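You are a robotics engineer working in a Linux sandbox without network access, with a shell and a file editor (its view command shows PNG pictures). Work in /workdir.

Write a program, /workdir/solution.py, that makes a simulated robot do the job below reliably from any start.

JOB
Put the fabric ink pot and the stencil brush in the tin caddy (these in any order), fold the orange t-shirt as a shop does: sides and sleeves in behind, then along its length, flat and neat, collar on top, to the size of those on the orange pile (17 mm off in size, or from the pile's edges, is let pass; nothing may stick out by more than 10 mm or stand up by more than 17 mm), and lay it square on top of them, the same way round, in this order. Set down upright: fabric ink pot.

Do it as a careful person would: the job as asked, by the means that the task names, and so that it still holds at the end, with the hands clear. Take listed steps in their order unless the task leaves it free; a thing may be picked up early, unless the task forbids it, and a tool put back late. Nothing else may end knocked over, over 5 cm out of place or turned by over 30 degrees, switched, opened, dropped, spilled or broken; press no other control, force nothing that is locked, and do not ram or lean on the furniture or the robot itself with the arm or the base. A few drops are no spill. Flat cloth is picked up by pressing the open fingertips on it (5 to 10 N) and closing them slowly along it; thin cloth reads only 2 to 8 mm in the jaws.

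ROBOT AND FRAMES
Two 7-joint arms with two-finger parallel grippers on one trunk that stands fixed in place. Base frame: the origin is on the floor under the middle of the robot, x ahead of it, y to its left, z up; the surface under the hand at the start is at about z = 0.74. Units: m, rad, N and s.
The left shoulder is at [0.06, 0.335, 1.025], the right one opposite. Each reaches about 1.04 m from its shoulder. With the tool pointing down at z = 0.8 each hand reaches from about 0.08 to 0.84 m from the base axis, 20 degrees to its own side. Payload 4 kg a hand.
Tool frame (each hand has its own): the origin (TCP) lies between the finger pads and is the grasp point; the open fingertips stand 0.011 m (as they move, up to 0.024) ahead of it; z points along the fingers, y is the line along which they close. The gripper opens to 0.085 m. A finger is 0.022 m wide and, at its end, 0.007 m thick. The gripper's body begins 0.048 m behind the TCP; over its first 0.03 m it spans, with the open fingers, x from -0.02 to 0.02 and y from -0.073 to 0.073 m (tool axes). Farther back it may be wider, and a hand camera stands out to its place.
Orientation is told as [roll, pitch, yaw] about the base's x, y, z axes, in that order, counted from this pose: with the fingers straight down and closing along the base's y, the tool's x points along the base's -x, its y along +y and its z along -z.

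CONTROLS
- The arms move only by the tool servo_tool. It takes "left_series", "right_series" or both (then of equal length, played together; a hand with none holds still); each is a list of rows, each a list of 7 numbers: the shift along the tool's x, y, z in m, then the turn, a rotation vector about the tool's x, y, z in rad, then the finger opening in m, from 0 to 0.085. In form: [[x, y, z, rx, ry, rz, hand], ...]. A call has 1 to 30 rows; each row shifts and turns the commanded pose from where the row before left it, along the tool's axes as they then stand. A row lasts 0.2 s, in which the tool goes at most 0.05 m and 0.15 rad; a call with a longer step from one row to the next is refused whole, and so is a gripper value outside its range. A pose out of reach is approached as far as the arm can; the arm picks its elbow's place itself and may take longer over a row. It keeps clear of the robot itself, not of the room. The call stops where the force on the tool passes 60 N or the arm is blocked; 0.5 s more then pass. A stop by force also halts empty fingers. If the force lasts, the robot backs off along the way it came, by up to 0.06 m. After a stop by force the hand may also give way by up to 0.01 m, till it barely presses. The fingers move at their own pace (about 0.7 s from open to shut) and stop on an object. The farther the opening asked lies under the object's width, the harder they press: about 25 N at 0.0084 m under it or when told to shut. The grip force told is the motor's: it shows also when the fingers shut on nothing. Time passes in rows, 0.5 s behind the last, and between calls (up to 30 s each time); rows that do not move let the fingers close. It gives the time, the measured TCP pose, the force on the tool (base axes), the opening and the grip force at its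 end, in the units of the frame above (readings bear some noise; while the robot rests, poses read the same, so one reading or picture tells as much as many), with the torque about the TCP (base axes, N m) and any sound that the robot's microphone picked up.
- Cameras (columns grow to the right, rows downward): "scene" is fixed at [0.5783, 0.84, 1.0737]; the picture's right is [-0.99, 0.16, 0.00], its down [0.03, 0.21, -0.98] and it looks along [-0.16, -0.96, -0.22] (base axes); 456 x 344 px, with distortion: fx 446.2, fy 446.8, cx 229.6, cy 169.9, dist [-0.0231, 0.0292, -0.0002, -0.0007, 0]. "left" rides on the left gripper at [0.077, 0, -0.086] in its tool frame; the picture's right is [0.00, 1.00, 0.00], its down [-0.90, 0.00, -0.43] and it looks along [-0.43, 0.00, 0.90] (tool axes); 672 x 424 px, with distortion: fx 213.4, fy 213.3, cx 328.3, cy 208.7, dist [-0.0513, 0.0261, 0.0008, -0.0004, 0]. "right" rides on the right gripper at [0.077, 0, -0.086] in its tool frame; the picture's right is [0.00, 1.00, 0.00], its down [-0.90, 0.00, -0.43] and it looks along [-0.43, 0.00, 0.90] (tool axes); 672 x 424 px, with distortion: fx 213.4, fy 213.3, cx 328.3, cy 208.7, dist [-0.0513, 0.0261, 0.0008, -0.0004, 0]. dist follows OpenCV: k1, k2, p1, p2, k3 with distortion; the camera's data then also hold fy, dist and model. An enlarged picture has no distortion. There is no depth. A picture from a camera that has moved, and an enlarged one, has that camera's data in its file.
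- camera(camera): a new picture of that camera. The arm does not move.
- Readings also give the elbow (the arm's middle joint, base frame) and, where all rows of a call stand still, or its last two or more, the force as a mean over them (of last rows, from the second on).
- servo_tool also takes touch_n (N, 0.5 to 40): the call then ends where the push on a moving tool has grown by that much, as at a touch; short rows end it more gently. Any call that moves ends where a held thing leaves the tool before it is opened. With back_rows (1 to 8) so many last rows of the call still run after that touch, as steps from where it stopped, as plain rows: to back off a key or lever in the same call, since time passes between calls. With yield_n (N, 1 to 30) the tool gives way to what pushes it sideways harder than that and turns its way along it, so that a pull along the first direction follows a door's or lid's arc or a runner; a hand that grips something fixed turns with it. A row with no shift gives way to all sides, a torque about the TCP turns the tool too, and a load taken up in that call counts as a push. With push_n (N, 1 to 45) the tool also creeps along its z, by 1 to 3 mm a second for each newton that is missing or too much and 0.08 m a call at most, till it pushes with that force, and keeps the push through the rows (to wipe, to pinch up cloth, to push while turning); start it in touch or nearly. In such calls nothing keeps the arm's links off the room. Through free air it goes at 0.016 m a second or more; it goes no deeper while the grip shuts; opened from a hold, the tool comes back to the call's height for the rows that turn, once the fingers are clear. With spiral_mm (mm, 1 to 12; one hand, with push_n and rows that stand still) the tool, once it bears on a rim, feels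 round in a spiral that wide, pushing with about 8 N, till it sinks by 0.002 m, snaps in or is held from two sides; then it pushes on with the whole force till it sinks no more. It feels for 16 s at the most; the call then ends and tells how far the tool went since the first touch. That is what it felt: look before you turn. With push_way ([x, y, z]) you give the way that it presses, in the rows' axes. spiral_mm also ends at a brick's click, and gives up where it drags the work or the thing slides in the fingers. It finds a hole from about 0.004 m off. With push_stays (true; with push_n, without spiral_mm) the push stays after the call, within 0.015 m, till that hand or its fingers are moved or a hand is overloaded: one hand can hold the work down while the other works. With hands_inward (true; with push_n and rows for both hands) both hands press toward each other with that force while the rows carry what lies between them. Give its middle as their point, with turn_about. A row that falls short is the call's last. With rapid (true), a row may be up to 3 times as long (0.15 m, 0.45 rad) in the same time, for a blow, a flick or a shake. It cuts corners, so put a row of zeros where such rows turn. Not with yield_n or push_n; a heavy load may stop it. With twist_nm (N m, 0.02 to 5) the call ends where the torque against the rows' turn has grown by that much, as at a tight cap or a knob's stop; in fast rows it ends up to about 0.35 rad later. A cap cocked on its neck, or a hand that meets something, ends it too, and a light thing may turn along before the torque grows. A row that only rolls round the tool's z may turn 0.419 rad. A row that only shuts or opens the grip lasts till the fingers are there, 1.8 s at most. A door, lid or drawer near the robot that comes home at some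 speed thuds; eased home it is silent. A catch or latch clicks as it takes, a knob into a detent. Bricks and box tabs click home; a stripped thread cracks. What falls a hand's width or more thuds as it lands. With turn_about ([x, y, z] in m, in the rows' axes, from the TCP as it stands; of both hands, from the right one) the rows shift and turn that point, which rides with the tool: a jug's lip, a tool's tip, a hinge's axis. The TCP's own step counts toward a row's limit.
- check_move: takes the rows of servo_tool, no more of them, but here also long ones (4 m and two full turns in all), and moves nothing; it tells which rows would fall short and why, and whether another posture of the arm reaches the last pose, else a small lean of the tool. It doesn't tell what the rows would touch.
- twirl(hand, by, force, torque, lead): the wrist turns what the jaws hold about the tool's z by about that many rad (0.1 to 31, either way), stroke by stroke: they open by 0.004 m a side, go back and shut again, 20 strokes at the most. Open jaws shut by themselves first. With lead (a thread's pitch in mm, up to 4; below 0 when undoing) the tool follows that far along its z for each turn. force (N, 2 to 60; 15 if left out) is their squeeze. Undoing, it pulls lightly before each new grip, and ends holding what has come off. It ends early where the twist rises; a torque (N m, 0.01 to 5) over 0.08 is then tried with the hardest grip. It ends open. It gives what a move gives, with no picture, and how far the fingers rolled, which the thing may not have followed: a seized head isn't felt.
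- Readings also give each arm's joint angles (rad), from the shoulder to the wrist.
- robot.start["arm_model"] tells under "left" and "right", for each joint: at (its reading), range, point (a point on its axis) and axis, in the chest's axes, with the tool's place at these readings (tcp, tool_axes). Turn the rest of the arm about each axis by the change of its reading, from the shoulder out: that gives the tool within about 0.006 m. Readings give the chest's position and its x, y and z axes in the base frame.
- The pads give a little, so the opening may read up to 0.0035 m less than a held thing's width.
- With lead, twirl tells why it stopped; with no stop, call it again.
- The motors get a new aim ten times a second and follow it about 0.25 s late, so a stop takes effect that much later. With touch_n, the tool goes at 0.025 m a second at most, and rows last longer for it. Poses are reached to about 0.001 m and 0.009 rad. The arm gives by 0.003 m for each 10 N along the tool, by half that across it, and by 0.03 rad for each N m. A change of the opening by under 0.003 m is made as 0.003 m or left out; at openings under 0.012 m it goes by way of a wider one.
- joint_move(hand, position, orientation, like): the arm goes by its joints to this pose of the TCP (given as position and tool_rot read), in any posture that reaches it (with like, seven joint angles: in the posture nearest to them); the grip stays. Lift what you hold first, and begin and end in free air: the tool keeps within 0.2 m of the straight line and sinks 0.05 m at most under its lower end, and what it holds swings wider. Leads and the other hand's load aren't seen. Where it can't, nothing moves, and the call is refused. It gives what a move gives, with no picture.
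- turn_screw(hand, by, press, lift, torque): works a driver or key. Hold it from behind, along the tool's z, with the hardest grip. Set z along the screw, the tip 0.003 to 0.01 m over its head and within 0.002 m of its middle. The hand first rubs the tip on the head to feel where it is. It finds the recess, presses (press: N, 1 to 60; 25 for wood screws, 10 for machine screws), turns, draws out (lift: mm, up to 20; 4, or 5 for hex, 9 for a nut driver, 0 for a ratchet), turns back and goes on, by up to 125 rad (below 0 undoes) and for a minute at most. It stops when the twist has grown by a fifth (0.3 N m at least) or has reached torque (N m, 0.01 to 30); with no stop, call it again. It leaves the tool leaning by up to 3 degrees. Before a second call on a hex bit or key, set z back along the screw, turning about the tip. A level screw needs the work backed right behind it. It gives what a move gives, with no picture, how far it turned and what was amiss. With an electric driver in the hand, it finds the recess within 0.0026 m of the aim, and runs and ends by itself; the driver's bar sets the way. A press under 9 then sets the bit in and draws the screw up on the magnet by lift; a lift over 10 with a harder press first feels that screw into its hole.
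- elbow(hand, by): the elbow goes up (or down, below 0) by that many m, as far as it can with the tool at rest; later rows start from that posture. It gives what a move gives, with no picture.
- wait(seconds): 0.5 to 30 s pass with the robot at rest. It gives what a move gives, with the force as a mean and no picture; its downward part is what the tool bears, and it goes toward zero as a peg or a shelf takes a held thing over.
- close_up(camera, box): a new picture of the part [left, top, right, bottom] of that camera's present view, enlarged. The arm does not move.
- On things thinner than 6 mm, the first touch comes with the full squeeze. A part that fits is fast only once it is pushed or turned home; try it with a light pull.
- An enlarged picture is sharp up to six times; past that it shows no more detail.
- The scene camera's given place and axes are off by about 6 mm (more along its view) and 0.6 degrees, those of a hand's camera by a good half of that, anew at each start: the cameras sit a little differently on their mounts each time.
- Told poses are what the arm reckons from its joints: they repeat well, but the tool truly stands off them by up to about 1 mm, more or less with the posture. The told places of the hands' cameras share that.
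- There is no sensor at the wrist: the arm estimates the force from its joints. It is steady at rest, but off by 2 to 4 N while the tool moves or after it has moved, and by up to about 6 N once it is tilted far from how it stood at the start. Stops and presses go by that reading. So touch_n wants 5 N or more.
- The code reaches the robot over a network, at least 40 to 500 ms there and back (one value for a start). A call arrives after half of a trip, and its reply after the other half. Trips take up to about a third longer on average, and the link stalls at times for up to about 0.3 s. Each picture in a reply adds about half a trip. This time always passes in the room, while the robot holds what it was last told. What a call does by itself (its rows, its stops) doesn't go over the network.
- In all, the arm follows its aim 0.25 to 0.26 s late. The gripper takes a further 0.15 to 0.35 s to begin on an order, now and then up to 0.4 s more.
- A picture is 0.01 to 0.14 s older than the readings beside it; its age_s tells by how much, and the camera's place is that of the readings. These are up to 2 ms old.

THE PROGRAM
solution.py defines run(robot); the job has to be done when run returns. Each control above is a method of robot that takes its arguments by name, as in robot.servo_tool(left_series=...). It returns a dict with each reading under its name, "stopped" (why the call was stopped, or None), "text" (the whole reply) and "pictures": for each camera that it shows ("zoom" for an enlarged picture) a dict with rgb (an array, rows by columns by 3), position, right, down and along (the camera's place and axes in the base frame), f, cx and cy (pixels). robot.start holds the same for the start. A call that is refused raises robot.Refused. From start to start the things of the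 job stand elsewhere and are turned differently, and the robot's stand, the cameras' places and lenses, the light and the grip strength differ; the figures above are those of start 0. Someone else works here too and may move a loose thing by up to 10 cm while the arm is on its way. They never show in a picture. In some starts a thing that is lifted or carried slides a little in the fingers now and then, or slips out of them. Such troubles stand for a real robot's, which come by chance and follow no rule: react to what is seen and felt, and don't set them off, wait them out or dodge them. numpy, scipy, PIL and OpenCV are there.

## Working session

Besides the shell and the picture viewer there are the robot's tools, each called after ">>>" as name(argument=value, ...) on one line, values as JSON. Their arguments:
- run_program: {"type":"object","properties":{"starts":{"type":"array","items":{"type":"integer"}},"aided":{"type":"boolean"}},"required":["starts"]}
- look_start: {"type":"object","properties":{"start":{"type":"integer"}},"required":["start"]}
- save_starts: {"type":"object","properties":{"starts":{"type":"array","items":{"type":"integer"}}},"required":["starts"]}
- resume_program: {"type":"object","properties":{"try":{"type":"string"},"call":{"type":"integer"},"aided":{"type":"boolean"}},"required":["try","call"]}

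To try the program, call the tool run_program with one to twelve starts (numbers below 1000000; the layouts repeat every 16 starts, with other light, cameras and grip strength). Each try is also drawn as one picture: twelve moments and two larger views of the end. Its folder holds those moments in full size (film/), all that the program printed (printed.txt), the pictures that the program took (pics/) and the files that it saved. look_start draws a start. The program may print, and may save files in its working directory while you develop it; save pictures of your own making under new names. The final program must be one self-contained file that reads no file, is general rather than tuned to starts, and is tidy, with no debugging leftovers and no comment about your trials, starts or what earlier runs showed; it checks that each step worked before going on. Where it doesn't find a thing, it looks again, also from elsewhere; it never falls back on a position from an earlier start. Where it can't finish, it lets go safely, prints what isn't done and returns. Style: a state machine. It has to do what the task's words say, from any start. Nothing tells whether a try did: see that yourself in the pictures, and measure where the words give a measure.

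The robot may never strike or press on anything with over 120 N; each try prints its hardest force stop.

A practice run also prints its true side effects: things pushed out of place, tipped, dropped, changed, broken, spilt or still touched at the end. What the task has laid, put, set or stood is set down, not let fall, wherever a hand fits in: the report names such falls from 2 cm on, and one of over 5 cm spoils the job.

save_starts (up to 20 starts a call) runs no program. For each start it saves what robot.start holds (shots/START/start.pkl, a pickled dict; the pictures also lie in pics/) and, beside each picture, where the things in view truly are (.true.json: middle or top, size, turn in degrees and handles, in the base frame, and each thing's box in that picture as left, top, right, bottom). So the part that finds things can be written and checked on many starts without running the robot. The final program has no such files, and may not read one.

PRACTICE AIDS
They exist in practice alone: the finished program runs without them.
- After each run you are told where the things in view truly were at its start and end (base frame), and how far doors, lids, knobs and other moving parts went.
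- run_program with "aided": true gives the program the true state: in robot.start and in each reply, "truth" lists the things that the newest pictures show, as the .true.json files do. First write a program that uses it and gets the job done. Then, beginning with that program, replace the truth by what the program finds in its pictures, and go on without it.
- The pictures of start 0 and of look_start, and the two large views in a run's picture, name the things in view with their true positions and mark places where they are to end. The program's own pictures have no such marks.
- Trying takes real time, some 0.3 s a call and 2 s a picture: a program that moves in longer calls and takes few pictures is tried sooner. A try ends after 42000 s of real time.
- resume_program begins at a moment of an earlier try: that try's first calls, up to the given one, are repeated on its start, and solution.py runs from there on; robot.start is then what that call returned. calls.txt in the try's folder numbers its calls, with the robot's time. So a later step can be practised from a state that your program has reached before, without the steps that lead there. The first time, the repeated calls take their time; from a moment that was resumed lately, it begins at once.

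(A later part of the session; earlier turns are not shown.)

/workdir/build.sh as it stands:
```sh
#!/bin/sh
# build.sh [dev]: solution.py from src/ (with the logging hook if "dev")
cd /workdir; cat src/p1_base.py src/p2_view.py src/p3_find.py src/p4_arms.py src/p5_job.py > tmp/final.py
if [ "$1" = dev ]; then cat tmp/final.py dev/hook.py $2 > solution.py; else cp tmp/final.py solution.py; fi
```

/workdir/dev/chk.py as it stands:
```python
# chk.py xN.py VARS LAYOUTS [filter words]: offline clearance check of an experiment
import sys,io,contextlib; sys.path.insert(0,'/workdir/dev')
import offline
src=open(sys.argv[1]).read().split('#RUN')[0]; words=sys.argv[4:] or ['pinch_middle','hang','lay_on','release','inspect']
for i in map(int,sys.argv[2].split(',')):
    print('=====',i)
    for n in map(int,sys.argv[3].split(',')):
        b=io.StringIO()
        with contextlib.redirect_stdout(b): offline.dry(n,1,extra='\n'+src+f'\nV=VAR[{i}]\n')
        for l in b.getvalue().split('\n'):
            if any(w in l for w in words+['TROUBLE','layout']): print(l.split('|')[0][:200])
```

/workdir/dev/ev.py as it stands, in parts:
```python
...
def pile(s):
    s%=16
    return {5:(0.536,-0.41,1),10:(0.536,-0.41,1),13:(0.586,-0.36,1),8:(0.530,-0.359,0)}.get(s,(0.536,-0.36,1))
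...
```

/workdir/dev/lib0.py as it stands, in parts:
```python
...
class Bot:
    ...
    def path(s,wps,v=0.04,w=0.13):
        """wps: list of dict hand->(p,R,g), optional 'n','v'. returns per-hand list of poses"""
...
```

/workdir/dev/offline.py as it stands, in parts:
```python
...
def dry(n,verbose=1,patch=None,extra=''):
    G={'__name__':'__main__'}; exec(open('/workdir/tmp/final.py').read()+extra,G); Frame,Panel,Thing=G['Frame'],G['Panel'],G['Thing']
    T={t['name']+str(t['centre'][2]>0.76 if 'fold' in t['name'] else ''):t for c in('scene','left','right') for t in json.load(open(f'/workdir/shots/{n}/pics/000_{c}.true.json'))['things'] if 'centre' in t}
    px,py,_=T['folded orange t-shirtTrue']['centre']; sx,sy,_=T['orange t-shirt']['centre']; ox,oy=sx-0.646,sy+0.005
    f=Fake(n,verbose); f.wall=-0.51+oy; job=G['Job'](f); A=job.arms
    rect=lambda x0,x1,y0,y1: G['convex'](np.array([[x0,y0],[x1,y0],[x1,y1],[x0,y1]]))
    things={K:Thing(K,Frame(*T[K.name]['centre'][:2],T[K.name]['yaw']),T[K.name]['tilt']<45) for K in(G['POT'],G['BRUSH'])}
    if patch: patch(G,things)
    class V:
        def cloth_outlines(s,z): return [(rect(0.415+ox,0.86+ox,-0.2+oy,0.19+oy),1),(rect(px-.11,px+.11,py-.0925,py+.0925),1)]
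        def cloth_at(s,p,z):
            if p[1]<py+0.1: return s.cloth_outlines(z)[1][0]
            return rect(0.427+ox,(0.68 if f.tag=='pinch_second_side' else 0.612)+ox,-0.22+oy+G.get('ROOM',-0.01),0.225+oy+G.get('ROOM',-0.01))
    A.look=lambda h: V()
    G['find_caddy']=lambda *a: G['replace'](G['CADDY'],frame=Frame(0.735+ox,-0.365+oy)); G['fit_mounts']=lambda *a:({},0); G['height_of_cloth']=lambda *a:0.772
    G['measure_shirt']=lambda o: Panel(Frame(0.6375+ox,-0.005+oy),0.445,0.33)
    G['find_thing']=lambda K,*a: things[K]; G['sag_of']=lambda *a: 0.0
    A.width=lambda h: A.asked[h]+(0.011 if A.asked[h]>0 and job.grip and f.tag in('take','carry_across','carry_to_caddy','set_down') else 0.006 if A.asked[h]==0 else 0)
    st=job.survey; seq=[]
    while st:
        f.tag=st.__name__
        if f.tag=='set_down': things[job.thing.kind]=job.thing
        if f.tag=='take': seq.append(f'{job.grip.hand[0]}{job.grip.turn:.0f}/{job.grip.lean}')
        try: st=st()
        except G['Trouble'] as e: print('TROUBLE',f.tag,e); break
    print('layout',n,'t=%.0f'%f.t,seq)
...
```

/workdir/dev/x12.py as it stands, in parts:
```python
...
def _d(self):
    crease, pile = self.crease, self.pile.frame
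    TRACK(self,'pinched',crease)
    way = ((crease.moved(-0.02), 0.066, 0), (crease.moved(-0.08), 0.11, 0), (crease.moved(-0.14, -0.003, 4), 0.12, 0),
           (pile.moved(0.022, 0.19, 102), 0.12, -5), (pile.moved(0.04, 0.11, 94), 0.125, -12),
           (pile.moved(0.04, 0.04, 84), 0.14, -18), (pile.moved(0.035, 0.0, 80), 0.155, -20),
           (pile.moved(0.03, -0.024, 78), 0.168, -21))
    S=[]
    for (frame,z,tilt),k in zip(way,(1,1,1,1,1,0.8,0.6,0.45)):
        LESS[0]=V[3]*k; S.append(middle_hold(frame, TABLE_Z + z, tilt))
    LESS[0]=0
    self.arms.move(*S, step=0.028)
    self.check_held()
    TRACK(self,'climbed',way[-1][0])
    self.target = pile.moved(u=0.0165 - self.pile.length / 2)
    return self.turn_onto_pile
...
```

```bash
cd /workdir; sed -i "s/    G\['measure_shirt'\]=/    if 'overhang=lambda' not in extra: G['overhang']=lambda *a: 0.0\n    G['measure_shirt']=/" dev/offline.py; ./build.sh; python3 dev/chk.py dev/x12.py 0,1,2 0,5,13 draw turn_onto square release inspect pinch_middle; ./build.sh dev dev/x12.py; python3 -c "import solution"
```

```text
===== 0
  turn_onto_pile t=213 grip=0.019 rq6=0.127 
  release        t=216 rq6=0.127 
layout 0 t=226 ['r90/15', 'r51/15']
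  draw_onto_pile t=206 arm=0.147 
  turn_onto_pile t=212 arm=0.154 grip=0.019 rq6=0.124 
  release        t=215 rq6=0.124 
layout 5 t=224 ['r90/15', 'r47/15']
  turn_onto_pile t=245 grip=0.019 
layout 13 t=257 ['r90/15', 'l-17/15', 'r-25/15']
===== 1
  turn_onto_pile t=213 grip=0.013 rq6=0.127 
  release        t=216 rq6=0.127 
layout 0 t=226 ['r90/15', 'r51/15']
  draw_onto_pile t=206 arm=0.151 
  turn_onto_pile t=212 arm=0.158 grip=0.013 rq6=0.124 
  release        t=215 rq6=0.124 
layout 5 t=224 ['r90/15', 'r47/15']
  turn_onto_pile t=245 grip=0.013 
layout 13 t=257 ['r90/15', 'l-17/15', 'r-25/15']
===== 2
  pinch_middle   t=196 grip=0.016 
  pinch_middle   t=198 grip=0.016 
  pinch_middle   t=200 grip=0.016 
  draw_onto_pile t=205 arm=0.113 grip=0.016 
  turn_onto_pile t=211 armgrip=0.084 grip=0.013 rq6=0.124 
  release        t=214 grip=0.020 lq6=0.075 rq6=0.124 
  release        t=217 lq6=0.022 
layout 0 t=224 ['r90/15', 'r51/15']
  pinch_middle   t=195 grip=0.016 
  pinch_middle   t=197 grip=0.016 
  pinch_middle   t=199 grip=0.016 
  draw_onto_pile t=204 arm=0.109 grip=0.016 
  turn_onto_pile t=210 arm=0.145 armgrip=0.084 grip=0.013 rq6=0.122 
  release        t=213 grip=0.020 lq6=0.053 rq6=0.122 
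  release        t=214 lq6=0.053 
layout 5 t=222 ['r90/15', 'r47/15']
  pinch_middle   t=228 arm=0.150 grip=0.016 
  pinch_middle   t=230 arm=0.156 grip=0.016 
  pinch_middle   t=231 grip=0.016 
  draw_onto_pile t=237 arm=0.063 grip=0.016 
  turn_onto_pile t=243 arm=0.141 armgrip=0.084 grip=0.013 
  release        t=246 grip=0.020 
layout 13 t=255 ['r90/15', 'l-17/15', 'r-25/15']
```

```bash
cd /workdir; sed -i 's/(1,1,1,1,1,0.8,0.6,0.45)/(1,1,0.9,0.65,0.45,0.3,0.15,0.05)/; s/i=TICKET(.x12.); V=VAR\[i%len(VAR)\]/i=2 if START() in(0,3,6,10) else 0 if START() in(1,4,7,13) else 1; V=VAR[i]/' dev/x12.py; ./build.sh; python3 dev/chk.py dev/x12.py 2 0,5,13 draw turn_onto release; ./build.sh dev dev/x12.py; python3 -c "import solution"; tail -4 solution.py
```

```text
===== 2
  draw_onto_pile t=205 arm=0.141 grip=0.016 
  turn_onto_pile t=211 armgrip=0.084 grip=0.013 rq6=0.123 
  release        t=214 grip=0.020 lq6=0.082 rq6=0.123 
  release        t=217 lq6=0.021 
layout 0 t=224 ['r90/15', 'r51/15']
  draw_onto_pile t=204 arm=0.129 grip=0.016 
  turn_onto_pile t=210 arm=0.153 armgrip=0.084 grip=0.013 rq6=0.121 
  release        t=213 grip=0.020 lq6=0.059 rq6=0.121 
  release        t=214 lq6=0.059 
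layout 5 t=222 ['r90/15', 'r47/15']
  draw_onto_pile t=237 arm=0.117 grip=0.016 
  turn_onto_pile t=243 armgrip=0.084 grip=0.013 
  release        t=246 grip=0.020 
layout 13 t=255 ['r90/15', 'l-17/15', 'r-25/15']
def run(robot):
    global V,JOB
    i=2 if START() in(0,3,6,10) else 0 if START() in(1,4,7,13) else 1; V=VAR[i]; LOG('VAR',i,V)
    JOB=Job(robot); JOB.run()
```

>>> run_program(starts=[0,1,2,3,4,5,6,7,9,10,11,13], aided=true)

```text
start 0: the program ran to its end; ended at 275 s after 100 calls; force stops 0; side effects: none; picture: runs/028_start0/film.png
truly, at the start (base frame, m): fabric ink pot middle [0.51, -0.214, 0.766], turned -98.0 degrees; tin caddy top [0.735, -0.365, 0.743], turned -90.0 degrees; stencil brush middle [0.545, 0.254, 0.787], turned -113.0 degrees; orange t-shirt middle [0.646, -0.005, 0.742], its own corners (two of the hem, then the upper outer ends) [[0.415, 0.161, 0.742], [0.415, -0.172, 0.742], [0.761, -0.258, 0.743], [0.761, 0.247, 0.743]], the middle of its top edge [0.849, -0.005, 0.742], 100% lying open; folded orange t-shirt middle [0.536, -0.36, 0.771], turned -89.0 degrees; folded orange t-shirt middle [0.535, -0.368, 0.75], turned -91.0 degrees; tin caddy middle [0.735, -0.365, 0.755], turned -90.0 degrees
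truly, at the end (base frame, m): fabric ink pot middle [0.757, -0.397, 0.77], turned 172.0 degrees; tin caddy top [0.735, -0.365, 0.743], turned -90.0 degrees; stencil brush middle [0.758, -0.326, 0.791], turned -164.0 degrees; orange t-shirt middle [0.515, -0.358, 0.799], its own corners (two of the hem, then the upper outer ends) [[0.621, -0.284, 0.794], [0.589, -0.378, 0.783], [0.585, -0.326, 0.803], [0.558, -0.427, 0.794]], the middle of its top edge [0.604, -0.356, 0.783], 26% lying open; folded orange t-shirt middle [0.536, -0.36, 0.771], turned -89.0 degrees; folded orange t-shirt middle [0.535, -0.368, 0.75], turned -91.0 degrees; tin caddy middle [0.735, -0.365, 0.755], turned -90.0 degrees
The job is done.

start 1: the program ran to its end; ended at 278 s after 104 calls; force stops 0; side effects: none; picture: runs/028_start1/film.png
truly, at the start (base frame, m): fabric ink pot middle [0.573, -0.209, 0.766], turned -89.0 degrees; tin caddy top [0.735, -0.365, 0.743], turned -90.0 degrees; stencil brush middle [0.595, 0.273, 0.787], turned -57.0 degrees; orange t-shirt middle [0.646, -0.005, 0.742], its own corners (two of the hem, then the upper outer ends) [[0.415, 0.161, 0.742], [0.415, -0.172, 0.742], [0.761, -0.258, 0.743], [0.761, 0.247, 0.743]], the middle of its top edge [0.849, -0.005, 0.742], 100% lying open; folded orange t-shirt middle [0.536, -0.36, 0.771], turned -89.0 degrees; folded orange t-shirt middle [0.535, -0.368, 0.75], turned -91.0 degrees; checked napkin middle [0.607, 0.469, 0.76], its own corners [[0.706, 0.527, 0.741], [0.653, 0.406, 0.741], [0.652, 0.416, 0.756], [0.493, 0.545, 0.741]], 28% lying open; tin caddy middle [0.735, -0.365, 0.755], turned -90.0 degrees
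truly, at the end (base frame, m): fabric ink pot middle [0.757, -0.394, 0.77], turned -180.0 degrees; tin caddy top [0.735, -0.365, 0.743], turned -90.0 degrees; stencil brush middle [0.758, -0.323, 0.791], turned -105.0 degrees; orange t-shirt middle [0.524, -0.358, 0.795], its own corners (two of the hem, then the upper outer ends) [[0.586, -0.284, 0.798], [0.621, -0.427, 0.791], [0.582, -0.321, 0.8], [0.592, -0.372, 0.791]], the middle of its top edge [0.635, -0.372, 0.783], 30% lying open; folded orange t-shirt middle [0.536, -0.36, 0.771], turned -89.0 degrees; folded orange t-shirt middle [0.535, -0.368, 0.75], turned -91.0 degrees; tin caddy middle [0.735, -0.365, 0.755], turned -90.0 degrees
inspect: the t-shirt stands out over the pile
Not done: lay it square on the pile.

start 2: the program ran to its end; ended at 273 s after 101 calls; force stops 0; side effects: none; picture: runs/028_start2/film.png
truly, at the start (base frame, m): fabric ink pot middle [0.564, -0.206, 0.766], turned -87.0 degrees; tin caddy top [0.735, -0.365, 0.743], turned -90.0 degrees; stencil brush middle [0.5, 0.181, 0.787], turned -96.0 degrees; orange t-shirt middle [0.646, -0.005, 0.742], its own corners (two of the hem, then the upper outer ends) [[0.415, 0.162, 0.742], [0.415, -0.171, 0.742], [0.761, -0.257, 0.743], [0.761, 0.247, 0.743]], the middle of its top edge [0.849, -0.005, 0.742], 100% lying open; folded orange t-shirt middle [0.536, -0.36, 0.771], turned -89.0 degrees; folded orange t-shirt middle [0.535, -0.368, 0.75], turned -91.0 degrees; tin caddy middle [0.735, -0.365, 0.755], turned -90.0 degrees
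truly, at the end (base frame, m): fabric ink pot middle [0.754, -0.399, 0.77], turned -179.0 degrees; tin caddy top [0.735, -0.365, 0.743], turned -90.0 degrees; stencil brush middle [0.761, -0.328, 0.791], turned -146.0 degrees; orange t-shirt middle [0.526, -0.362, 0.795], its own corners (two of the hem, then the upper outer ends) [[0.614, -0.254, 0.79], [0.618, -0.407, 0.792], [0.587, -0.328, 0.806], [0.576, -0.392, 0.799]], the middle of its top edge [0.638, -0.375, 0.783], 30% lying open; folded orange t-shirt middle [0.536, -0.36, 0.771], turned -89.0 degrees; folded orange t-shirt middle [0.535, -0.368, 0.75], turned -91.0 degrees; tin caddy middle [0.735, -0.365, 0.755], turned -90.0 degrees
inspect: the t-shirt stands out over the pile
Not done: lay it square on the pile.

start 3: the program ran to its end; ended at 287 s after 117 calls; force stops 0; side effects: none; picture: runs/028_start3/film.png
truly, at the start (base frame, m): fabric ink pot middle [0.559, -0.208, 0.766], turned -77.0 degrees; tin caddy top [0.735, -0.365, 0.743], turned -90.0 degrees; stencil brush middle [0.562, 0.296, 0.752], turned 133.0 degrees; orange t-shirt middle [0.646, -0.005, 0.742], its own corners (two of the hem, then the upper outer ends) [[0.415, 0.162, 0.742], [0.415, -0.171, 0.742], [0.761, -0.257, 0.743], [0.761, 0.247, 0.743]], the middle of its top edge [0.849, -0.005, 0.742], 100% lying open; folded orange t-shirt middle [0.536, -0.36, 0.771], turned -89.0 degrees; folded orange t-shirt middle [0.535, -0.368, 0.75], turned -91.0 degrees; tin caddy middle [0.735, -0.365, 0.755], turned -90.0 degrees; checked napkin middle [0.607, 0.469, 0.76], its own corners [[0.706, 0.527, 0.741], [0.652, 0.406, 0.741], [0.652, 0.416, 0.756], [0.493, 0.545, 0.741]], 28%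 lying open
truly, at the end (base frame, m): fabric ink pot middle [0.761, -0.4, 0.77], turned -167.0 degrees; tin caddy top [0.735, -0.365, 0.743], turned -90.0 degrees; stencil brush middle [0.736, -0.333, 0.756], turned -52.0 degrees; orange t-shirt middle [0.522, -0.363, 0.795], its own corners (two of the hem, then the upper outer ends) [[0.619, -0.283, 0.786], [0.598, -0.447, 0.786], [0.584, -0.337, 0.79], [0.566, -0.372, 0.787]], the middle of its top edge [0.637, -0.358, 0.783], 30% lying open; folded orange t-shirt middle [0.536, -0.36, 0.771], turned -89.0 degrees; folded orange t-shirt middle [0.535, -0.368, 0.75], turned -91.0 degrees; tin caddy middle [0.735, -0.365, 0.755], turned -90.0 degrees
The job is done.

start 4: the program ran to its end; ended at 258 s after 100 calls; force stops 0; side effects: none; picture: runs/028_start4/film.png
truly, at the start (base frame, m): fabric ink pot middle [0.505, -0.214, 0.766], turned -80.0 degrees; tin caddy top [0.735, -0.365, 0.743], turned -90.0 degrees; stencil brush middle [0.465, 0.197, 0.787], turned -119.0 degrees; orange t-shirt middle [0.646, -0.005, 0.742], its own corners (two of the hem, then the upper outer ends) [[0.415, 0.161, 0.742], [0.415, -0.172, 0.742], [0.761, -0.258, 0.743], [0.761, 0.247, 0.743]], the middle of its top edge [0.849, -0.005, 0.742], 100% lying open; folded orange t-shirt middle [0.536, -0.36, 0.771], turned -89.0 degrees; folded orange t-shirt middle [0.535, -0.368, 0.75], turned -91.0 degrees; tin caddy middle [0.735, -0.365, 0.755], turned -90.0 degrees
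truly, at the end (base frame, m): fabric ink pot middle [0.754, -0.398, 0.77], turned -172.0 degrees; tin caddy top [0.735, -0.365, 0.743], turned -90.0 degrees; stencil brush middle [0.76, -0.328, 0.791], turned -173.0 degrees; orange t-shirt middle [0.525, -0.359, 0.794], its own corners (two of the hem, then the upper outer ends) [[0.618, -0.307, 0.786], [0.607, -0.422, 0.785], [0.585, -0.32, 0.798], [0.587, -0.39, 0.785]], the middle of its top edge [0.645, -0.362, 0.783], 30% lying open; folded orange t-shirt middle [0.536, -0.36, 0.771], turned -89.0 degrees; folded orange t-shirt middle [0.535, -0.368, 0.75], turned -91.0 degrees; tin caddy middle [0.735, -0.365, 0.755], turned -90.0 degrees; checked napkin middle [0.607, 0.469, 0.76], its own corners [[0.706, 0.527, 0.741], [0.653, 0.406, 0.741], [0.652, 0.416, 0.756], [0.493, 0.545, 0.741]], 28% lying open
The job is done.

start 5: the program ran to its end; ended at 254 s after 97 calls; force stops 0; side effects: none; picture: runs/028_start5/film.png
truly, at the start (base frame, m): fabric ink pot middle [0.499, -0.257, 0.766], turned -91.0 degrees; tin caddy top [0.735, -0.415, 0.743], turned -90.0 degrees; stencil brush middle [0.542, 0.18, 0.787], turned -120.0 degrees; orange t-shirt middle [0.646, -0.055, 0.742], its own corners (two of the hem, then the upper outer ends) [[0.415, 0.111, 0.742], [0.415, -0.222, 0.742], [0.761, -0.308, 0.743], [0.761, 0.197, 0.743]], the middle of its top edge [0.849, -0.055, 0.742], 100% lying open; folded orange t-shirt middle [0.536, -0.41, 0.771], turned -89.0 degrees; folded orange t-shirt middle [0.535, -0.418, 0.75], turned -91.0 degrees; tin caddy middle [0.735, -0.415, 0.755], turned -90.0 degrees
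truly, at the end (base frame, m): fabric ink pot middle [0.755, -0.447, 0.77], turned 177.0 degrees; tin caddy top [0.735, -0.415, 0.743], turned -90.0 degrees; stencil brush middle [0.76, -0.377, 0.791], turned -167.0 degrees; orange t-shirt middle [0.53, -0.412, 0.796], its own corners (two of the hem, then the upper outer ends) [[0.616, -0.364, 0.786], [0.615, -0.447, 0.79], [0.599, -0.368, 0.799], [0.586, -0.455, 0.798]], the middle of its top edge [0.65, -0.411, 0.782], 28% lying open; folded orange t-shirt middle [0.536, -0.41, 0.771], turned -89.0 degrees; folded orange t-shirt middle [0.535, -0.418, 0.75], turned -91.0 degrees; tin caddy middle [0.735, -0.415, 0.755], turned -90.0 degrees
The job is done.

start 6: the program ran to its end; ended at 288 s after 100 calls; force stops 0; side effects: none; picture: runs/028_start6/film.png
truly, at the start (base frame, m): fabric ink pot middle [0.48, -0.205, 0.766], turned -82.0 degrees; tin caddy top [0.735, -0.365, 0.743], turned -90.0 degrees; stencil brush middle [0.587, 0.258, 0.787], turned -116.0 degrees; orange t-shirt middle [0.646, -0.005, 0.742], its own corners (two of the hem, then the upper outer ends) [[0.415, 0.162, 0.742], [0.415, -0.171, 0.742], [0.761, -0.257, 0.743], [0.761, 0.247, 0.743]], the middle of its top edge [0.849, -0.005, 0.742], 100% lying open; folded orange t-shirt middle [0.536, -0.36, 0.771], turned -89.0 degrees; folded orange t-shirt middle [0.535, -0.368, 0.75], turned -91.0 degrees; tin caddy middle [0.735, -0.365, 0.755], turned -90.0 degrees; checked napkin middle [0.607, 0.469, 0.76], its own corners [[0.706, 0.527, 0.741], [0.652, 0.406, 0.741], [0.652, 0.416, 0.756], [0.493, 0.545, 0.741]], 28% lying open
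truly, at the end (base frame, m): fabric ink pot middle [0.755, -0.398, 0.77], turned -173.0 degrees; tin caddy top [0.735, -0.365, 0.743], turned -90.0 degrees; stencil brush middle [0.758, -0.327, 0.791], turned -165.0 degrees; orange t-shirt middle [0.528, -0.363, 0.796], its own corners (two of the hem, then the upper outer ends) [[0.626, -0.3, 0.786], [0.625, -0.411, 0.79], [0.596, -0.337, 0.795], [0.555, -0.382, 0.803]], the middle of its top edge [0.644, -0.366, 0.783], 29% lying open; folded orange t-shirt middle [0.536, -0.36, 0.771], turned -89.0 degrees; folded orange t-shirt middle [0.535, -0.368, 0.75], turned -91.0 degrees; tin caddy middle [0.735, -0.365, 0.755], turned -90.0 degrees
The job is done.

start 7: the program ran to its end; ended at 273 s after 103 calls; force stops 0; side effects: none; picture: runs/028_start7/film.png
truly, at the start (base frame, m): fabric ink pot middle [0.479, -0.207, 0.766], turned -101.0 degrees; tin caddy top [0.735, -0.365, 0.743], turned -90.0 degrees; stencil brush middle [0.573, 0.186, 0.787], turned -126.0 degrees; orange t-shirt middle [0.646, -0.005, 0.742], its own corners (two of the hem, then the upper outer ends) [[0.415, 0.161, 0.742], [0.415, -0.172, 0.742], [0.761, -0.258, 0.743], [0.761, 0.247, 0.743]], the middle of its top edge [0.849, -0.005, 0.742], 100% lying open; folded orange t-shirt middle [0.536, -0.36, 0.771], turned -89.0 degrees; folded orange t-shirt middle [0.535, -0.368, 0.75], turned -91.0 degrees; tin caddy middle [0.735, -0.365, 0.755], turned -90.0 degrees; checked napkin middle [0.607, 0.469, 0.76], its own corners [[0.706, 0.527, 0.741], [0.653, 0.406, 0.741], [0.652, 0.416, 0.756], [0.493, 0.545, 0.741]], 28% lying open
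truly, at the end (base frame, m): fabric ink pot middle [0.754, -0.396, 0.77], turned 167.0 degrees; tin caddy top [0.735, -0.365, 0.743], turned -90.0 degrees; stencil brush middle [0.758, -0.325, 0.791], turned -172.0 degrees; orange t-shirt middle [0.525, -0.36, 0.794], its own corners (two of the hem, then the upper outer ends) [[0.621, -0.304, 0.784], [0.598, -0.385, 0.788], [0.597, -0.318, 0.796], [0.585, -0.395, 0.794]], the middle of its top edge [0.645, -0.363, 0.783], 29% lying open; folded orange t-shirt middle [0.536, -0.36, 0.771], turned -89.0 degrees; folded orange t-shirt middle [0.535, -0.368, 0.75], turned -91.0 degrees; tin caddy middle [0.735, -0.365, 0.755], turned -90.0 degrees
The job is done.

start 9: the program ran to its end; ended at 298 s after 120 calls; force stops 0; side effects: none; picture: runs/028_start9/film.png
truly, at the start (base frame, m): fabric ink pot middle [0.559, -0.206, 0.766], turned -86.0 degrees; tin caddy top [0.735, -0.365, 0.743], turned -90.0 degrees; stencil brush middle [0.61, 0.287, 0.752], turned -83.0 degrees; orange t-shirt middle [0.646, -0.005, 0.742], its own corners (two of the hem, then the upper outer ends) [[0.415, 0.161, 0.742], [0.415, -0.172, 0.742], [0.761, -0.258, 0.743], [0.761, 0.247, 0.743]], the middle of its top edge [0.849, -0.005, 0.742], 100% lying open; folded orange t-shirt middle [0.536, -0.36, 0.771], turned -89.0 degrees; folded orange t-shirt middle [0.535, -0.368, 0.75], turned -91.0 degrees
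truly, at the end (base frame, m): fabric ink pot middle [0.755, -0.403, 0.77], turned -179.0 degrees; tin caddy top [0.735, -0.365, 0.743], turned -90.0 degrees; stencil brush middle [0.737, -0.331, 0.756], turned -52.0 degrees; orange t-shirt middle [0.522, -0.361, 0.796], its own corners (two of the hem, then the upper outer ends) [[0.61, -0.31, 0.786], [0.606, -0.407, 0.786], [0.575, -0.312, 0.801], [0.578, -0.385, 0.793]], the middle of its top edge [0.642, -0.363, 0.783], 29% lying open; folded orange t-shirt middle [0.536, -0.36, 0.771], turned -89.0 degrees; folded orange t-shirt middle [0.535, -0.368, 0.75], turned -91.0 degrees; tin caddy middle [0.735, -0.365, 0.755], turned -90.0 degrees
The job is done.

start 10: the program ran to its end; ended at 287 s after 100 calls; force stops 0; side effects: none; picture: runs/028_start10/film.png
truly, at the start (base frame, m): fabric ink pot middle [0.493, -0.269, 0.766], turned -91.0 degrees; tin caddy top [0.735, -0.415, 0.743], turned -90.0 degrees; stencil brush middle [0.478, 0.168, 0.787], turned -58.0 degrees; orange t-shirt middle [0.646, -0.055, 0.742], its own corners (two of the hem, then the upper outer ends) [[0.415, 0.112, 0.742], [0.415, -0.221, 0.742], [0.761, -0.307, 0.743], [0.761, 0.197, 0.743]], the middle of its top edge [0.849, -0.055, 0.742], 100% lying open; folded orange t-shirt middle [0.536, -0.41, 0.771], turned -89.0 degrees; folded orange t-shirt middle [0.535, -0.418, 0.75], turned -91.0 degrees; tin caddy middle [0.735, -0.415, 0.755], turned -90.0 degrees
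truly, at the end (base frame, m): fabric ink pot middle [0.754, -0.45, 0.77], turned 174.0 degrees; tin caddy top [0.735, -0.415, 0.743], turned -90.0 degrees; stencil brush middle [0.76, -0.379, 0.791], turned -116.0 degrees; orange t-shirt middle [0.523, -0.417, 0.796], its own corners (two of the hem, then the upper outer ends) [[0.61, -0.38, 0.787], [0.587, -0.478, 0.791], [0.594, -0.376, 0.8], [0.564, -0.451, 0.791]], the middle of its top edge [0.639, -0.415, 0.783], 29% lying open; folded orange t-shirt middle [0.536, -0.41, 0.771], turned -89.0 degrees; folded orange t-shirt middle [0.535, -0.418, 0.75], turned -91.0 degrees; tin caddy middle [0.735, -0.415, 0.755], turned -90.0 degrees; checked napkin middle [0.607, 0.419, 0.76], its own corners [[0.706, 0.477, 0.741], [0.652, 0.356, 0.741], [0.652, 0.366, 0.756], [0.493, 0.495, 0.741]], 28% lying open
The job is done.

start 11: the program ran to its end; ended at 252 s after 100 calls; force stops 0; side effects: none; picture: runs/028_start11/film.png
truly, at the start (base frame, m): fabric ink pot middle [0.54, -0.206, 0.766], turned -71.0 degrees; tin caddy top [0.735, -0.365, 0.743], turned -90.0 degrees; stencil brush middle [0.565, 0.238, 0.787], turned -105.0 degrees; orange t-shirt middle [0.646, -0.005, 0.742], its own corners (two of the hem, then the upper outer ends) [[0.415, 0.161, 0.742], [0.415, -0.172, 0.742], [0.761, -0.258, 0.743], [0.761, 0.247, 0.743]], the middle of its top edge [0.849, -0.005, 0.742], 100% lying open; folded orange t-shirt middle [0.536, -0.36, 0.771], turned -89.0 degrees; folded orange t-shirt middle [0.535, -0.368, 0.75], turned -91.0 degrees; tin caddy middle [0.735, -0.365, 0.755], turned -90.0 degrees; checked napkin middle [0.607, 0.469, 0.76], its own corners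 [[0.706, 0.527, 0.741], [0.653, 0.406, 0.741], [0.652, 0.416, 0.756], [0.493, 0.545, 0.741]], 28% lying open
truly, at the end (base frame, m): fabric ink pot middle [0.753, -0.395, 0.77], turned -163.0 degrees; tin caddy top [0.735, -0.365, 0.743], turned -90.0 degrees; stencil brush middle [0.759, -0.326, 0.791], turned -152.0 degrees; orange t-shirt middle [0.524, -0.362, 0.794], its own corners (two of the hem, then the upper outer ends) [[0.611, -0.293, 0.786], [0.611, -0.43, 0.784], [0.58, -0.323, 0.8], [0.582, -0.382, 0.794]], the middle of its top edge [0.638, -0.362, 0.783], 30% lying open; folded orange t-shirt middle [0.536, -0.36, 0.771], turned -89.0 degrees; folded orange t-shirt middle [0.535, -0.368, 0.75], turned -91.0 degrees; tin caddy middle [0.735, -0.365, 0.755], turned -90.0 degrees
The job is done.

start 13: the program ran to its end; ended at 279 s after 115 calls; force stops 0; side effects: none; picture: runs/028_start13/film.png
truly, at the start (base frame, m): fabric ink pot middle [0.578, -0.208, 0.766], turned -85.0 degrees; tin caddy top [0.785, -0.365, 0.743], turned -90.0 degrees; stencil brush middle [0.535, 0.266, 0.752], turned -17.0 degrees; orange t-shirt middle [0.696, -0.005, 0.742], its own corners (two of the hem, then the upper outer ends) [[0.465, 0.162, 0.742], [0.465, -0.171, 0.742], [0.811, -0.257, 0.743], [0.811, 0.247, 0.743]], the middle of its top edge [0.899, -0.005, 0.742], 100% lying open; folded orange t-shirt middle [0.586, -0.36, 0.771], turned -89.0 degrees; folded orange t-shirt middle [0.585, -0.368, 0.75], turned -91.0 degrees; checked napkin middle [0.657, 0.469, 0.76], its own corners [[0.756, 0.527, 0.741], [0.702, 0.406, 0.741], [0.702, 0.416, 0.756], [0.543, 0.545, 0.741]], 28% lying open
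truly, at the end (base frame, m): fabric ink pot middle [0.805, -0.403, 0.77], turned 179.0 degrees; tin caddy top [0.785, -0.365, 0.743], turned -90.0 degrees; stencil brush middle [0.783, -0.331, 0.756], turned -52.0 degrees; orange t-shirt middle [0.577, -0.354, 0.794], its own corners (two of the hem, then the upper outer ends) [[0.66, -0.251, 0.775], [0.671, -0.401, 0.789], [0.641, -0.321, 0.802], [0.625, -0.383, 0.787]], the middle of its top edge [0.694, -0.358, 0.783], 31% lying open; folded orange t-shirt middle [0.586, -0.36, 0.771], turned -89.0 degrees; folded orange t-shirt middle [0.585, -0.368, 0.75], turned -91.0 degrees; tin caddy middle [0.785, -0.365, 0.755], turned -90.0 degrees
inspect: the t-shirt stands out over the pile
Not done: lay it square on the pile.
```

```bash
cd /workdir; cat > dev/trk2.py <<'E'
# trk2.py RUN: shoulders, sleeve tips and hem corners from strip to packet
import sys,re,ast,glob,numpy as np; sys.path.insert(0,'/workdir/dev')
from ev import pile
def loc(p,x,y,a):
    a=np.radians(a); return (np.array(p)[...,:2]-[x,y])@np.array([[np.cos(a),-np.sin(a)],[np.sin(a),np.cos(a)]])*1e3
var=lambda d:(re.findall(r'VAR \d+ (.*)',open(d+'/log.txt').read()) or [''])[0]
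for d in sorted(glob.glob(f'runs/{sys.argv[1]}_start*'),key=var):
    L=open(d+'/log.txt').read(); s=int(d.split('start')[1]); P=pile(s)
    print(d[5:],var(d),'strip',re.findall(r'measure_strip \S+ (\S+)',L),[tuple(round(float(v)*1e3,1) for v in x) for x in re.findall(r'PINCH \w+ (\S+) (\S+)',L)],'held',[tuple(round(float(v)*1e3,1) for v in x) for x in re.findall(r'HELD (\S+) (\S+)',L)][-1:],'o',[round(float(x)*1e3) for x in re.findall(r'= overhang (\S+)',L)])
    k=lambda c,su,sv:c[np.argmax(c[:,:2]@[su,sv])]
    if len(sys.argv)>2:
      for tag,a,b,c in re.findall(r'TRACK (\w+) (\[\[.*?\]\]) (\[\[.*?\]\]) (\[\[.*?\]\])',L):
        a,b,c=(np.array(ast.literal_eval(x)) for x in(a,b,c)); n=b[0,1]
        print('    %-8s neck %4d %3d L %3d R %4d tipL %3d tipR %3d hem %3d %3d'%(tag,b[0,0],n,k(c,1,1)[1]-n,k(c,1,-1)[1]-n,a[3,1]-n,a[2,1]-n,a[0,1],a[1,1]))
    T=re.findall(r'TRUTH (lay\d|inspect) (.*)',L)
    for tag,t in T[:1]+T[-1:]:
        t=ast.literal_eval(t); c=loc(t['corners'],*P); b=loc(t['neck'],*P); a=loc(t['own_corners'],*P); n=b[1]
        print('    %-8s neck %4d %3d L %3d R %4d tipL %3d tipR %3d hem %3d %3d | W %3d far %3d %3d near %3d %3d u %3d %3d top %.3f'%(tag,b[0],n,k(c,1,1)[1]-n,k(c,1,-1)[1]-n,a[3,1]-n,a[2,1]-n,a[0,1],a[1,1],k(c,1,1)[1]-k(c,1,-1)[1],k(c,1,1)[1]-94.5,k(c,1,-1)[1]+94.5,k(c,-1,1)[1]-94.5,k(c,-1,-1)[1]+94.5,k(c,-1,1)[0]+114.5,k(c,-1,-1)[0]+114.5,t['top_z']))
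E
python3 dev/trk2.py 028 1; python3 dev/ev.py 028
```

```text
028_start7 ('A', 0, 0.047, 0) strip ['0.4360x0.1645'] [(4.7, 5.2), (5.2, 4.4), (6.8, 8.1)] held [(6.0, 7.3)] o [8, 9]
    pinched  neck  203 -13 L  74 R  -54 tipL -75 tipR  73 hem  31 -34
    climbed  neck  137 -15 L  89 R  -69 tipL -57 tipR  72 hem  42 -46
    lay1     neck  108  -4 L 107 R  -97 tipL -30 tipR  45 hem  54 -26 | W 205 far   7  -8 near -16  21 u  14   9 top 0.826
    inspect  neck  108  -4 L 107 R  -98 tipL -30 tipR  45 hem  54 -26 | W 206 far   7  -9 near -16  13 u   3  -5 top 0.819
028_start1 ('A', 0, 0.047, 0) strip ['0.4326x0.1720'] [(4.1, 3.7), (4.4, 4.1), (7.5, 6.8)] held [(6.5, 6.1)] o [0, 7, 9, 2, 10, 8]
    pinched  neck  199 -10 L  86 R  -53 tipL -69 tipR  67 hem  42 -54
    climbed  neck  133 -14 L  91 R  -78 tipL -44 tipR  70 hem  81 -46
    lay1     neck  102 -16 L 108 R  -78 tipL -11 tipR  57 hem  74 -60 | W 187 far  -3  -1 near -16  11 u  13  16 top 0.827
    inspect  neck   98 -13 L 110 R  -79 tipL   0 tipR  51 hem  75 -68 | W 189 far   1   1 near -11  10 u   1   7 top 0.823
028_start4 ('A', 0, 0.047, 0) strip ['0.4383x0.1728'] [(4.8, 5.5), (5.3, 5.3), (8.4, 6.8)] held [(6.8, 6.4)] o [9, 0, 7, 2]
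    pinched  neck  203  -6 L  73 R  -75 tipL -77 tipR  63 hem  43 -46
    climbed  neck  133  -7 L  78 R  -77 tipL -66 tipR  68 hem  55 -60
    lay1     neck  110   4 L  97 R  -97 tipL -41 tipR  49 hem  55 -55 | W 195 far   6   0 near  -9   9 u  15  21 top 0.826
    inspect  neck  108  -3 L 107 R  -79 tipL -26 tipR  43 hem  51 -63 | W 187 far   8  10 near  -7  10 u   8  -2 top 0.816
028_start13 ('A', 0, 0.047, 0) strip ['0.4330x0.1734'] [(3.9, 5.1), (3.5, 3.9), (5.9, 5.5)] held [(4.3, 4.7)] o [6, 0]
    pinched  neck  200   5 L  75 R  -89 tipL -79 tipR  45 hem  54 -38
    climbed  neck  135  -3 L  89 R  -88 tipL -49 tipR  62 hem  77 -38
    lay1     neck  108   0 L  99 R  -89 tipL -23 tipR  37 hem 106 -42 | W 189 far   4   4 near  -5   9 u  20  22 top 0.828
    inspect  neck  108   0 L  99 R  -89 tipL -23 tipR  37 hem 107 -42 | W 189 far   4   4 near  -6  13 u   6   5 top 0.817
028_start5 ('B', 0.01, 0.041, 0) strip ['0.4374x0.1740'] [(4.4, 4.4), (4.0, 4.4), (7.2, 6.8)] held [(6.4, 4.8)] o [3, 4]
    pinched  neck  207   4 L  53 R  -77 tipL -81 tipR  59 hem  45 -35
    climbed  neck  137   4 L  83 R  -76 tipL -72 tipR  62 hem  62 -46
    lay1     neck  113  -2 L  98 R  -97 tipL -41 tipR  43 hem  44 -38 | W 196 far   0  -6 near -18  11 u  15  23 top 0.824
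    inspect  neck  113  -2 L  98 R  -98 tipL -42 tipR  43 hem  44 -38 | W 197 far   0  -7 near -14  10 u   5  13 top 0.818
028_start9 ('B', 0.01, 0.041, 0) strip ['0.4363x0.1777'] [(4.8, 3.5), (4.8, 3.8), (5.1, 7.0)] held [(4.5, 6.7)] o [0, 4]
    pinched  neck  197  -9 L  55 R  -79 tipL -67 tipR  59 hem  52 -48
    climbed  neck  138 -11 L 117 R  -75 tipL -34 tipR  64 hem  63 -51
    lay1     neck  104  -4 L  99 R  -89 tipL -20 tipR  52 hem  48 -48 | W 189 far   0   0 near -13   5 u  17  17 top 0.830
    inspect  neck  105  -4 L  99 R  -89 tipL -20 tipR  52 hem  48 -48 | W 189 far   0   0 near  -7   5 u   8   0 top 0.819
028_start11 ('B', 0.01, 0.041, 0) strip ['0.4338x0.1761'] [(4.8, 4.0), (4.0, 4.8), (7.2, 7.2)] held [(6.0, 6.8)] o [17, 0, 10, 8]
    pinched  neck  194   9 L  53 R  -85 tipL -82 tipR  50 hem  51 -40
    climbed  neck  132   4 L  86 R  -78 tipL -55 tipR  57 hem  75 -44
    lay1     neck  105  10 L 103 R  -98 tipL -31 tipR  38 hem  72 -62 | W 202 far  19   5 near -13   7 u  21  20 top 0.834
    inspect  neck  101  -3 L 107 R  -98 tipL -19 tipR  40 hem  65 -71 | W 206 far   9  -8 near -16   6 u   1   2 top 0.815
028_start2 ('B', 0.01, 0.041, 0) strip ['0.4359x0.1782'] [(3.6, 4.1), (4.4, 4.8), (6.5, 8.8)] held [(4.4, 7.1)] o [8, 1, 8, 9]
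    pinched  neck  196   1 L  50 R  -88 tipL -70 tipR  47 hem  50 -41
    climbed  neck  137 -21 L 126 R  -79 tipL -33 tipR  66 hem  61 -41
    lay1     neck  101 -11 L 105 R  -85 tipL -21 tipR  59 hem 104 -34 | W 191 far  -1  -3 near -10  13 u  18  18 top 0.828
    inspect  neck  101 -16 L 107 R  -86 tipL -15 tipR  47 hem 104 -48 | W 194 far  -4  -9 near -12   6 u  10   5 top 0.817
028_start3 ('C', 0, 0.047, 21) strip ['0.4367x0.1741'] [(4.5, 4.0), (5.1, 5.1), (6.4, 7.7)] held [(4.5, 7.2)] o [0, 10, 5, 12]
    pinched  neck  201  -8 L  82 R  -55 tipL -70 tipR  69 hem  39 -46
    climbed  neck  135  -4 L  70 R  -74 tipL -62 tipR  64 hem  49 -53
    lay1     neck  103  -2 L  78 R -103 tipL -33 tipR  23 hem  48 -104 | W 182 far -18 -12 near -14   7 u  17  17 top 0.833
    inspect  neck  101   0 L  78 R -106 tipL -12 tipR  21 hem  75 -88 | W 185 far -15 -12 near -14   9 u  10  -1 top 0.823
028_start0 ('C', 0, 0.047, 21) strip ['0.4223x0.1699'] [(5.8, 3.6), (4.7, 4.7), (7.6, 6.5)] held [(6.8, 3.6)] o [0, 3]
    pinched  neck  180  -7 L  78 R  -86 tipL -71 tipR  70 hem  78 -22
    climbed  neck  124 -16 L 150 R  -50 tipL -62 tipR  69 hem 111  -7
    lay1     neck   68   2 L  81 R -104 tipL -70 tipR  30 hem  74 -18 | W 185 far  -9  -6 near -18  16 u  21  14 top 0.835
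    inspect  neck   68   2 L  81 R -104 tipL -70 tipR  30 hem  74 -18 | W 185 far  -9  -6 near -14  15 u  10  -6 top 0.829
028_start6 ('C', 0, 0.047, 21) strip ['0.4352x0.1792'] [(4.4, 3.6), (5.2, 4.8), (6.8, 7.2)] held [(4.4, 6.4)] o [0, 16, 2, 8]
    pinched  neck  204  -1 L  87 R  -76 tipL -67 tipR  57 hem  51 -40
    climbed  neck  137 -12 L  88 R  -77 tipL -36 tipR  59 hem  55 -47
    lay1     neck  100 -20 L  86 R  -93 tipL  -4 tipR  36 hem  42 -58 | W 180 far -28 -20 near -10   6 u  24  22 top 0.825
    inspect  neck  107  -7 L  99 R  -97 tipL -14 tipR  29 hem  58 -52 | W 197 far  -3 -11 near -16   6 u   7  10 top 0.819
028_start10 ('C', 0, 0.047, 21) strip ['0.4392x0.1754'] [(4.9, 5.2), (4.3, 4.9), (6.8, 7.9)] held [(5.9, 7.2)] o [0, 15, 0, 8]
    pinched  neck  202  -9 L  72 R  -87 tipL -72 tipR  66 hem  46 -46
    climbed  neck  135  -4 L  81 R  -82 tipL -62 tipR  60 hem  49 -51
    lay1     neck  103 -16 L  81 R  -94 tipL -46 tipR  41 hem  14 -72 | W 175 far -30 -17 near -13   8 u  18  14 top 0.833
    inspect  neck  102  -6 L  88 R  -95 tipL -34 tipR  39 hem  28 -68 | W 183 far -13  -8 near -13  12 u   9  -1 top 0.817
```

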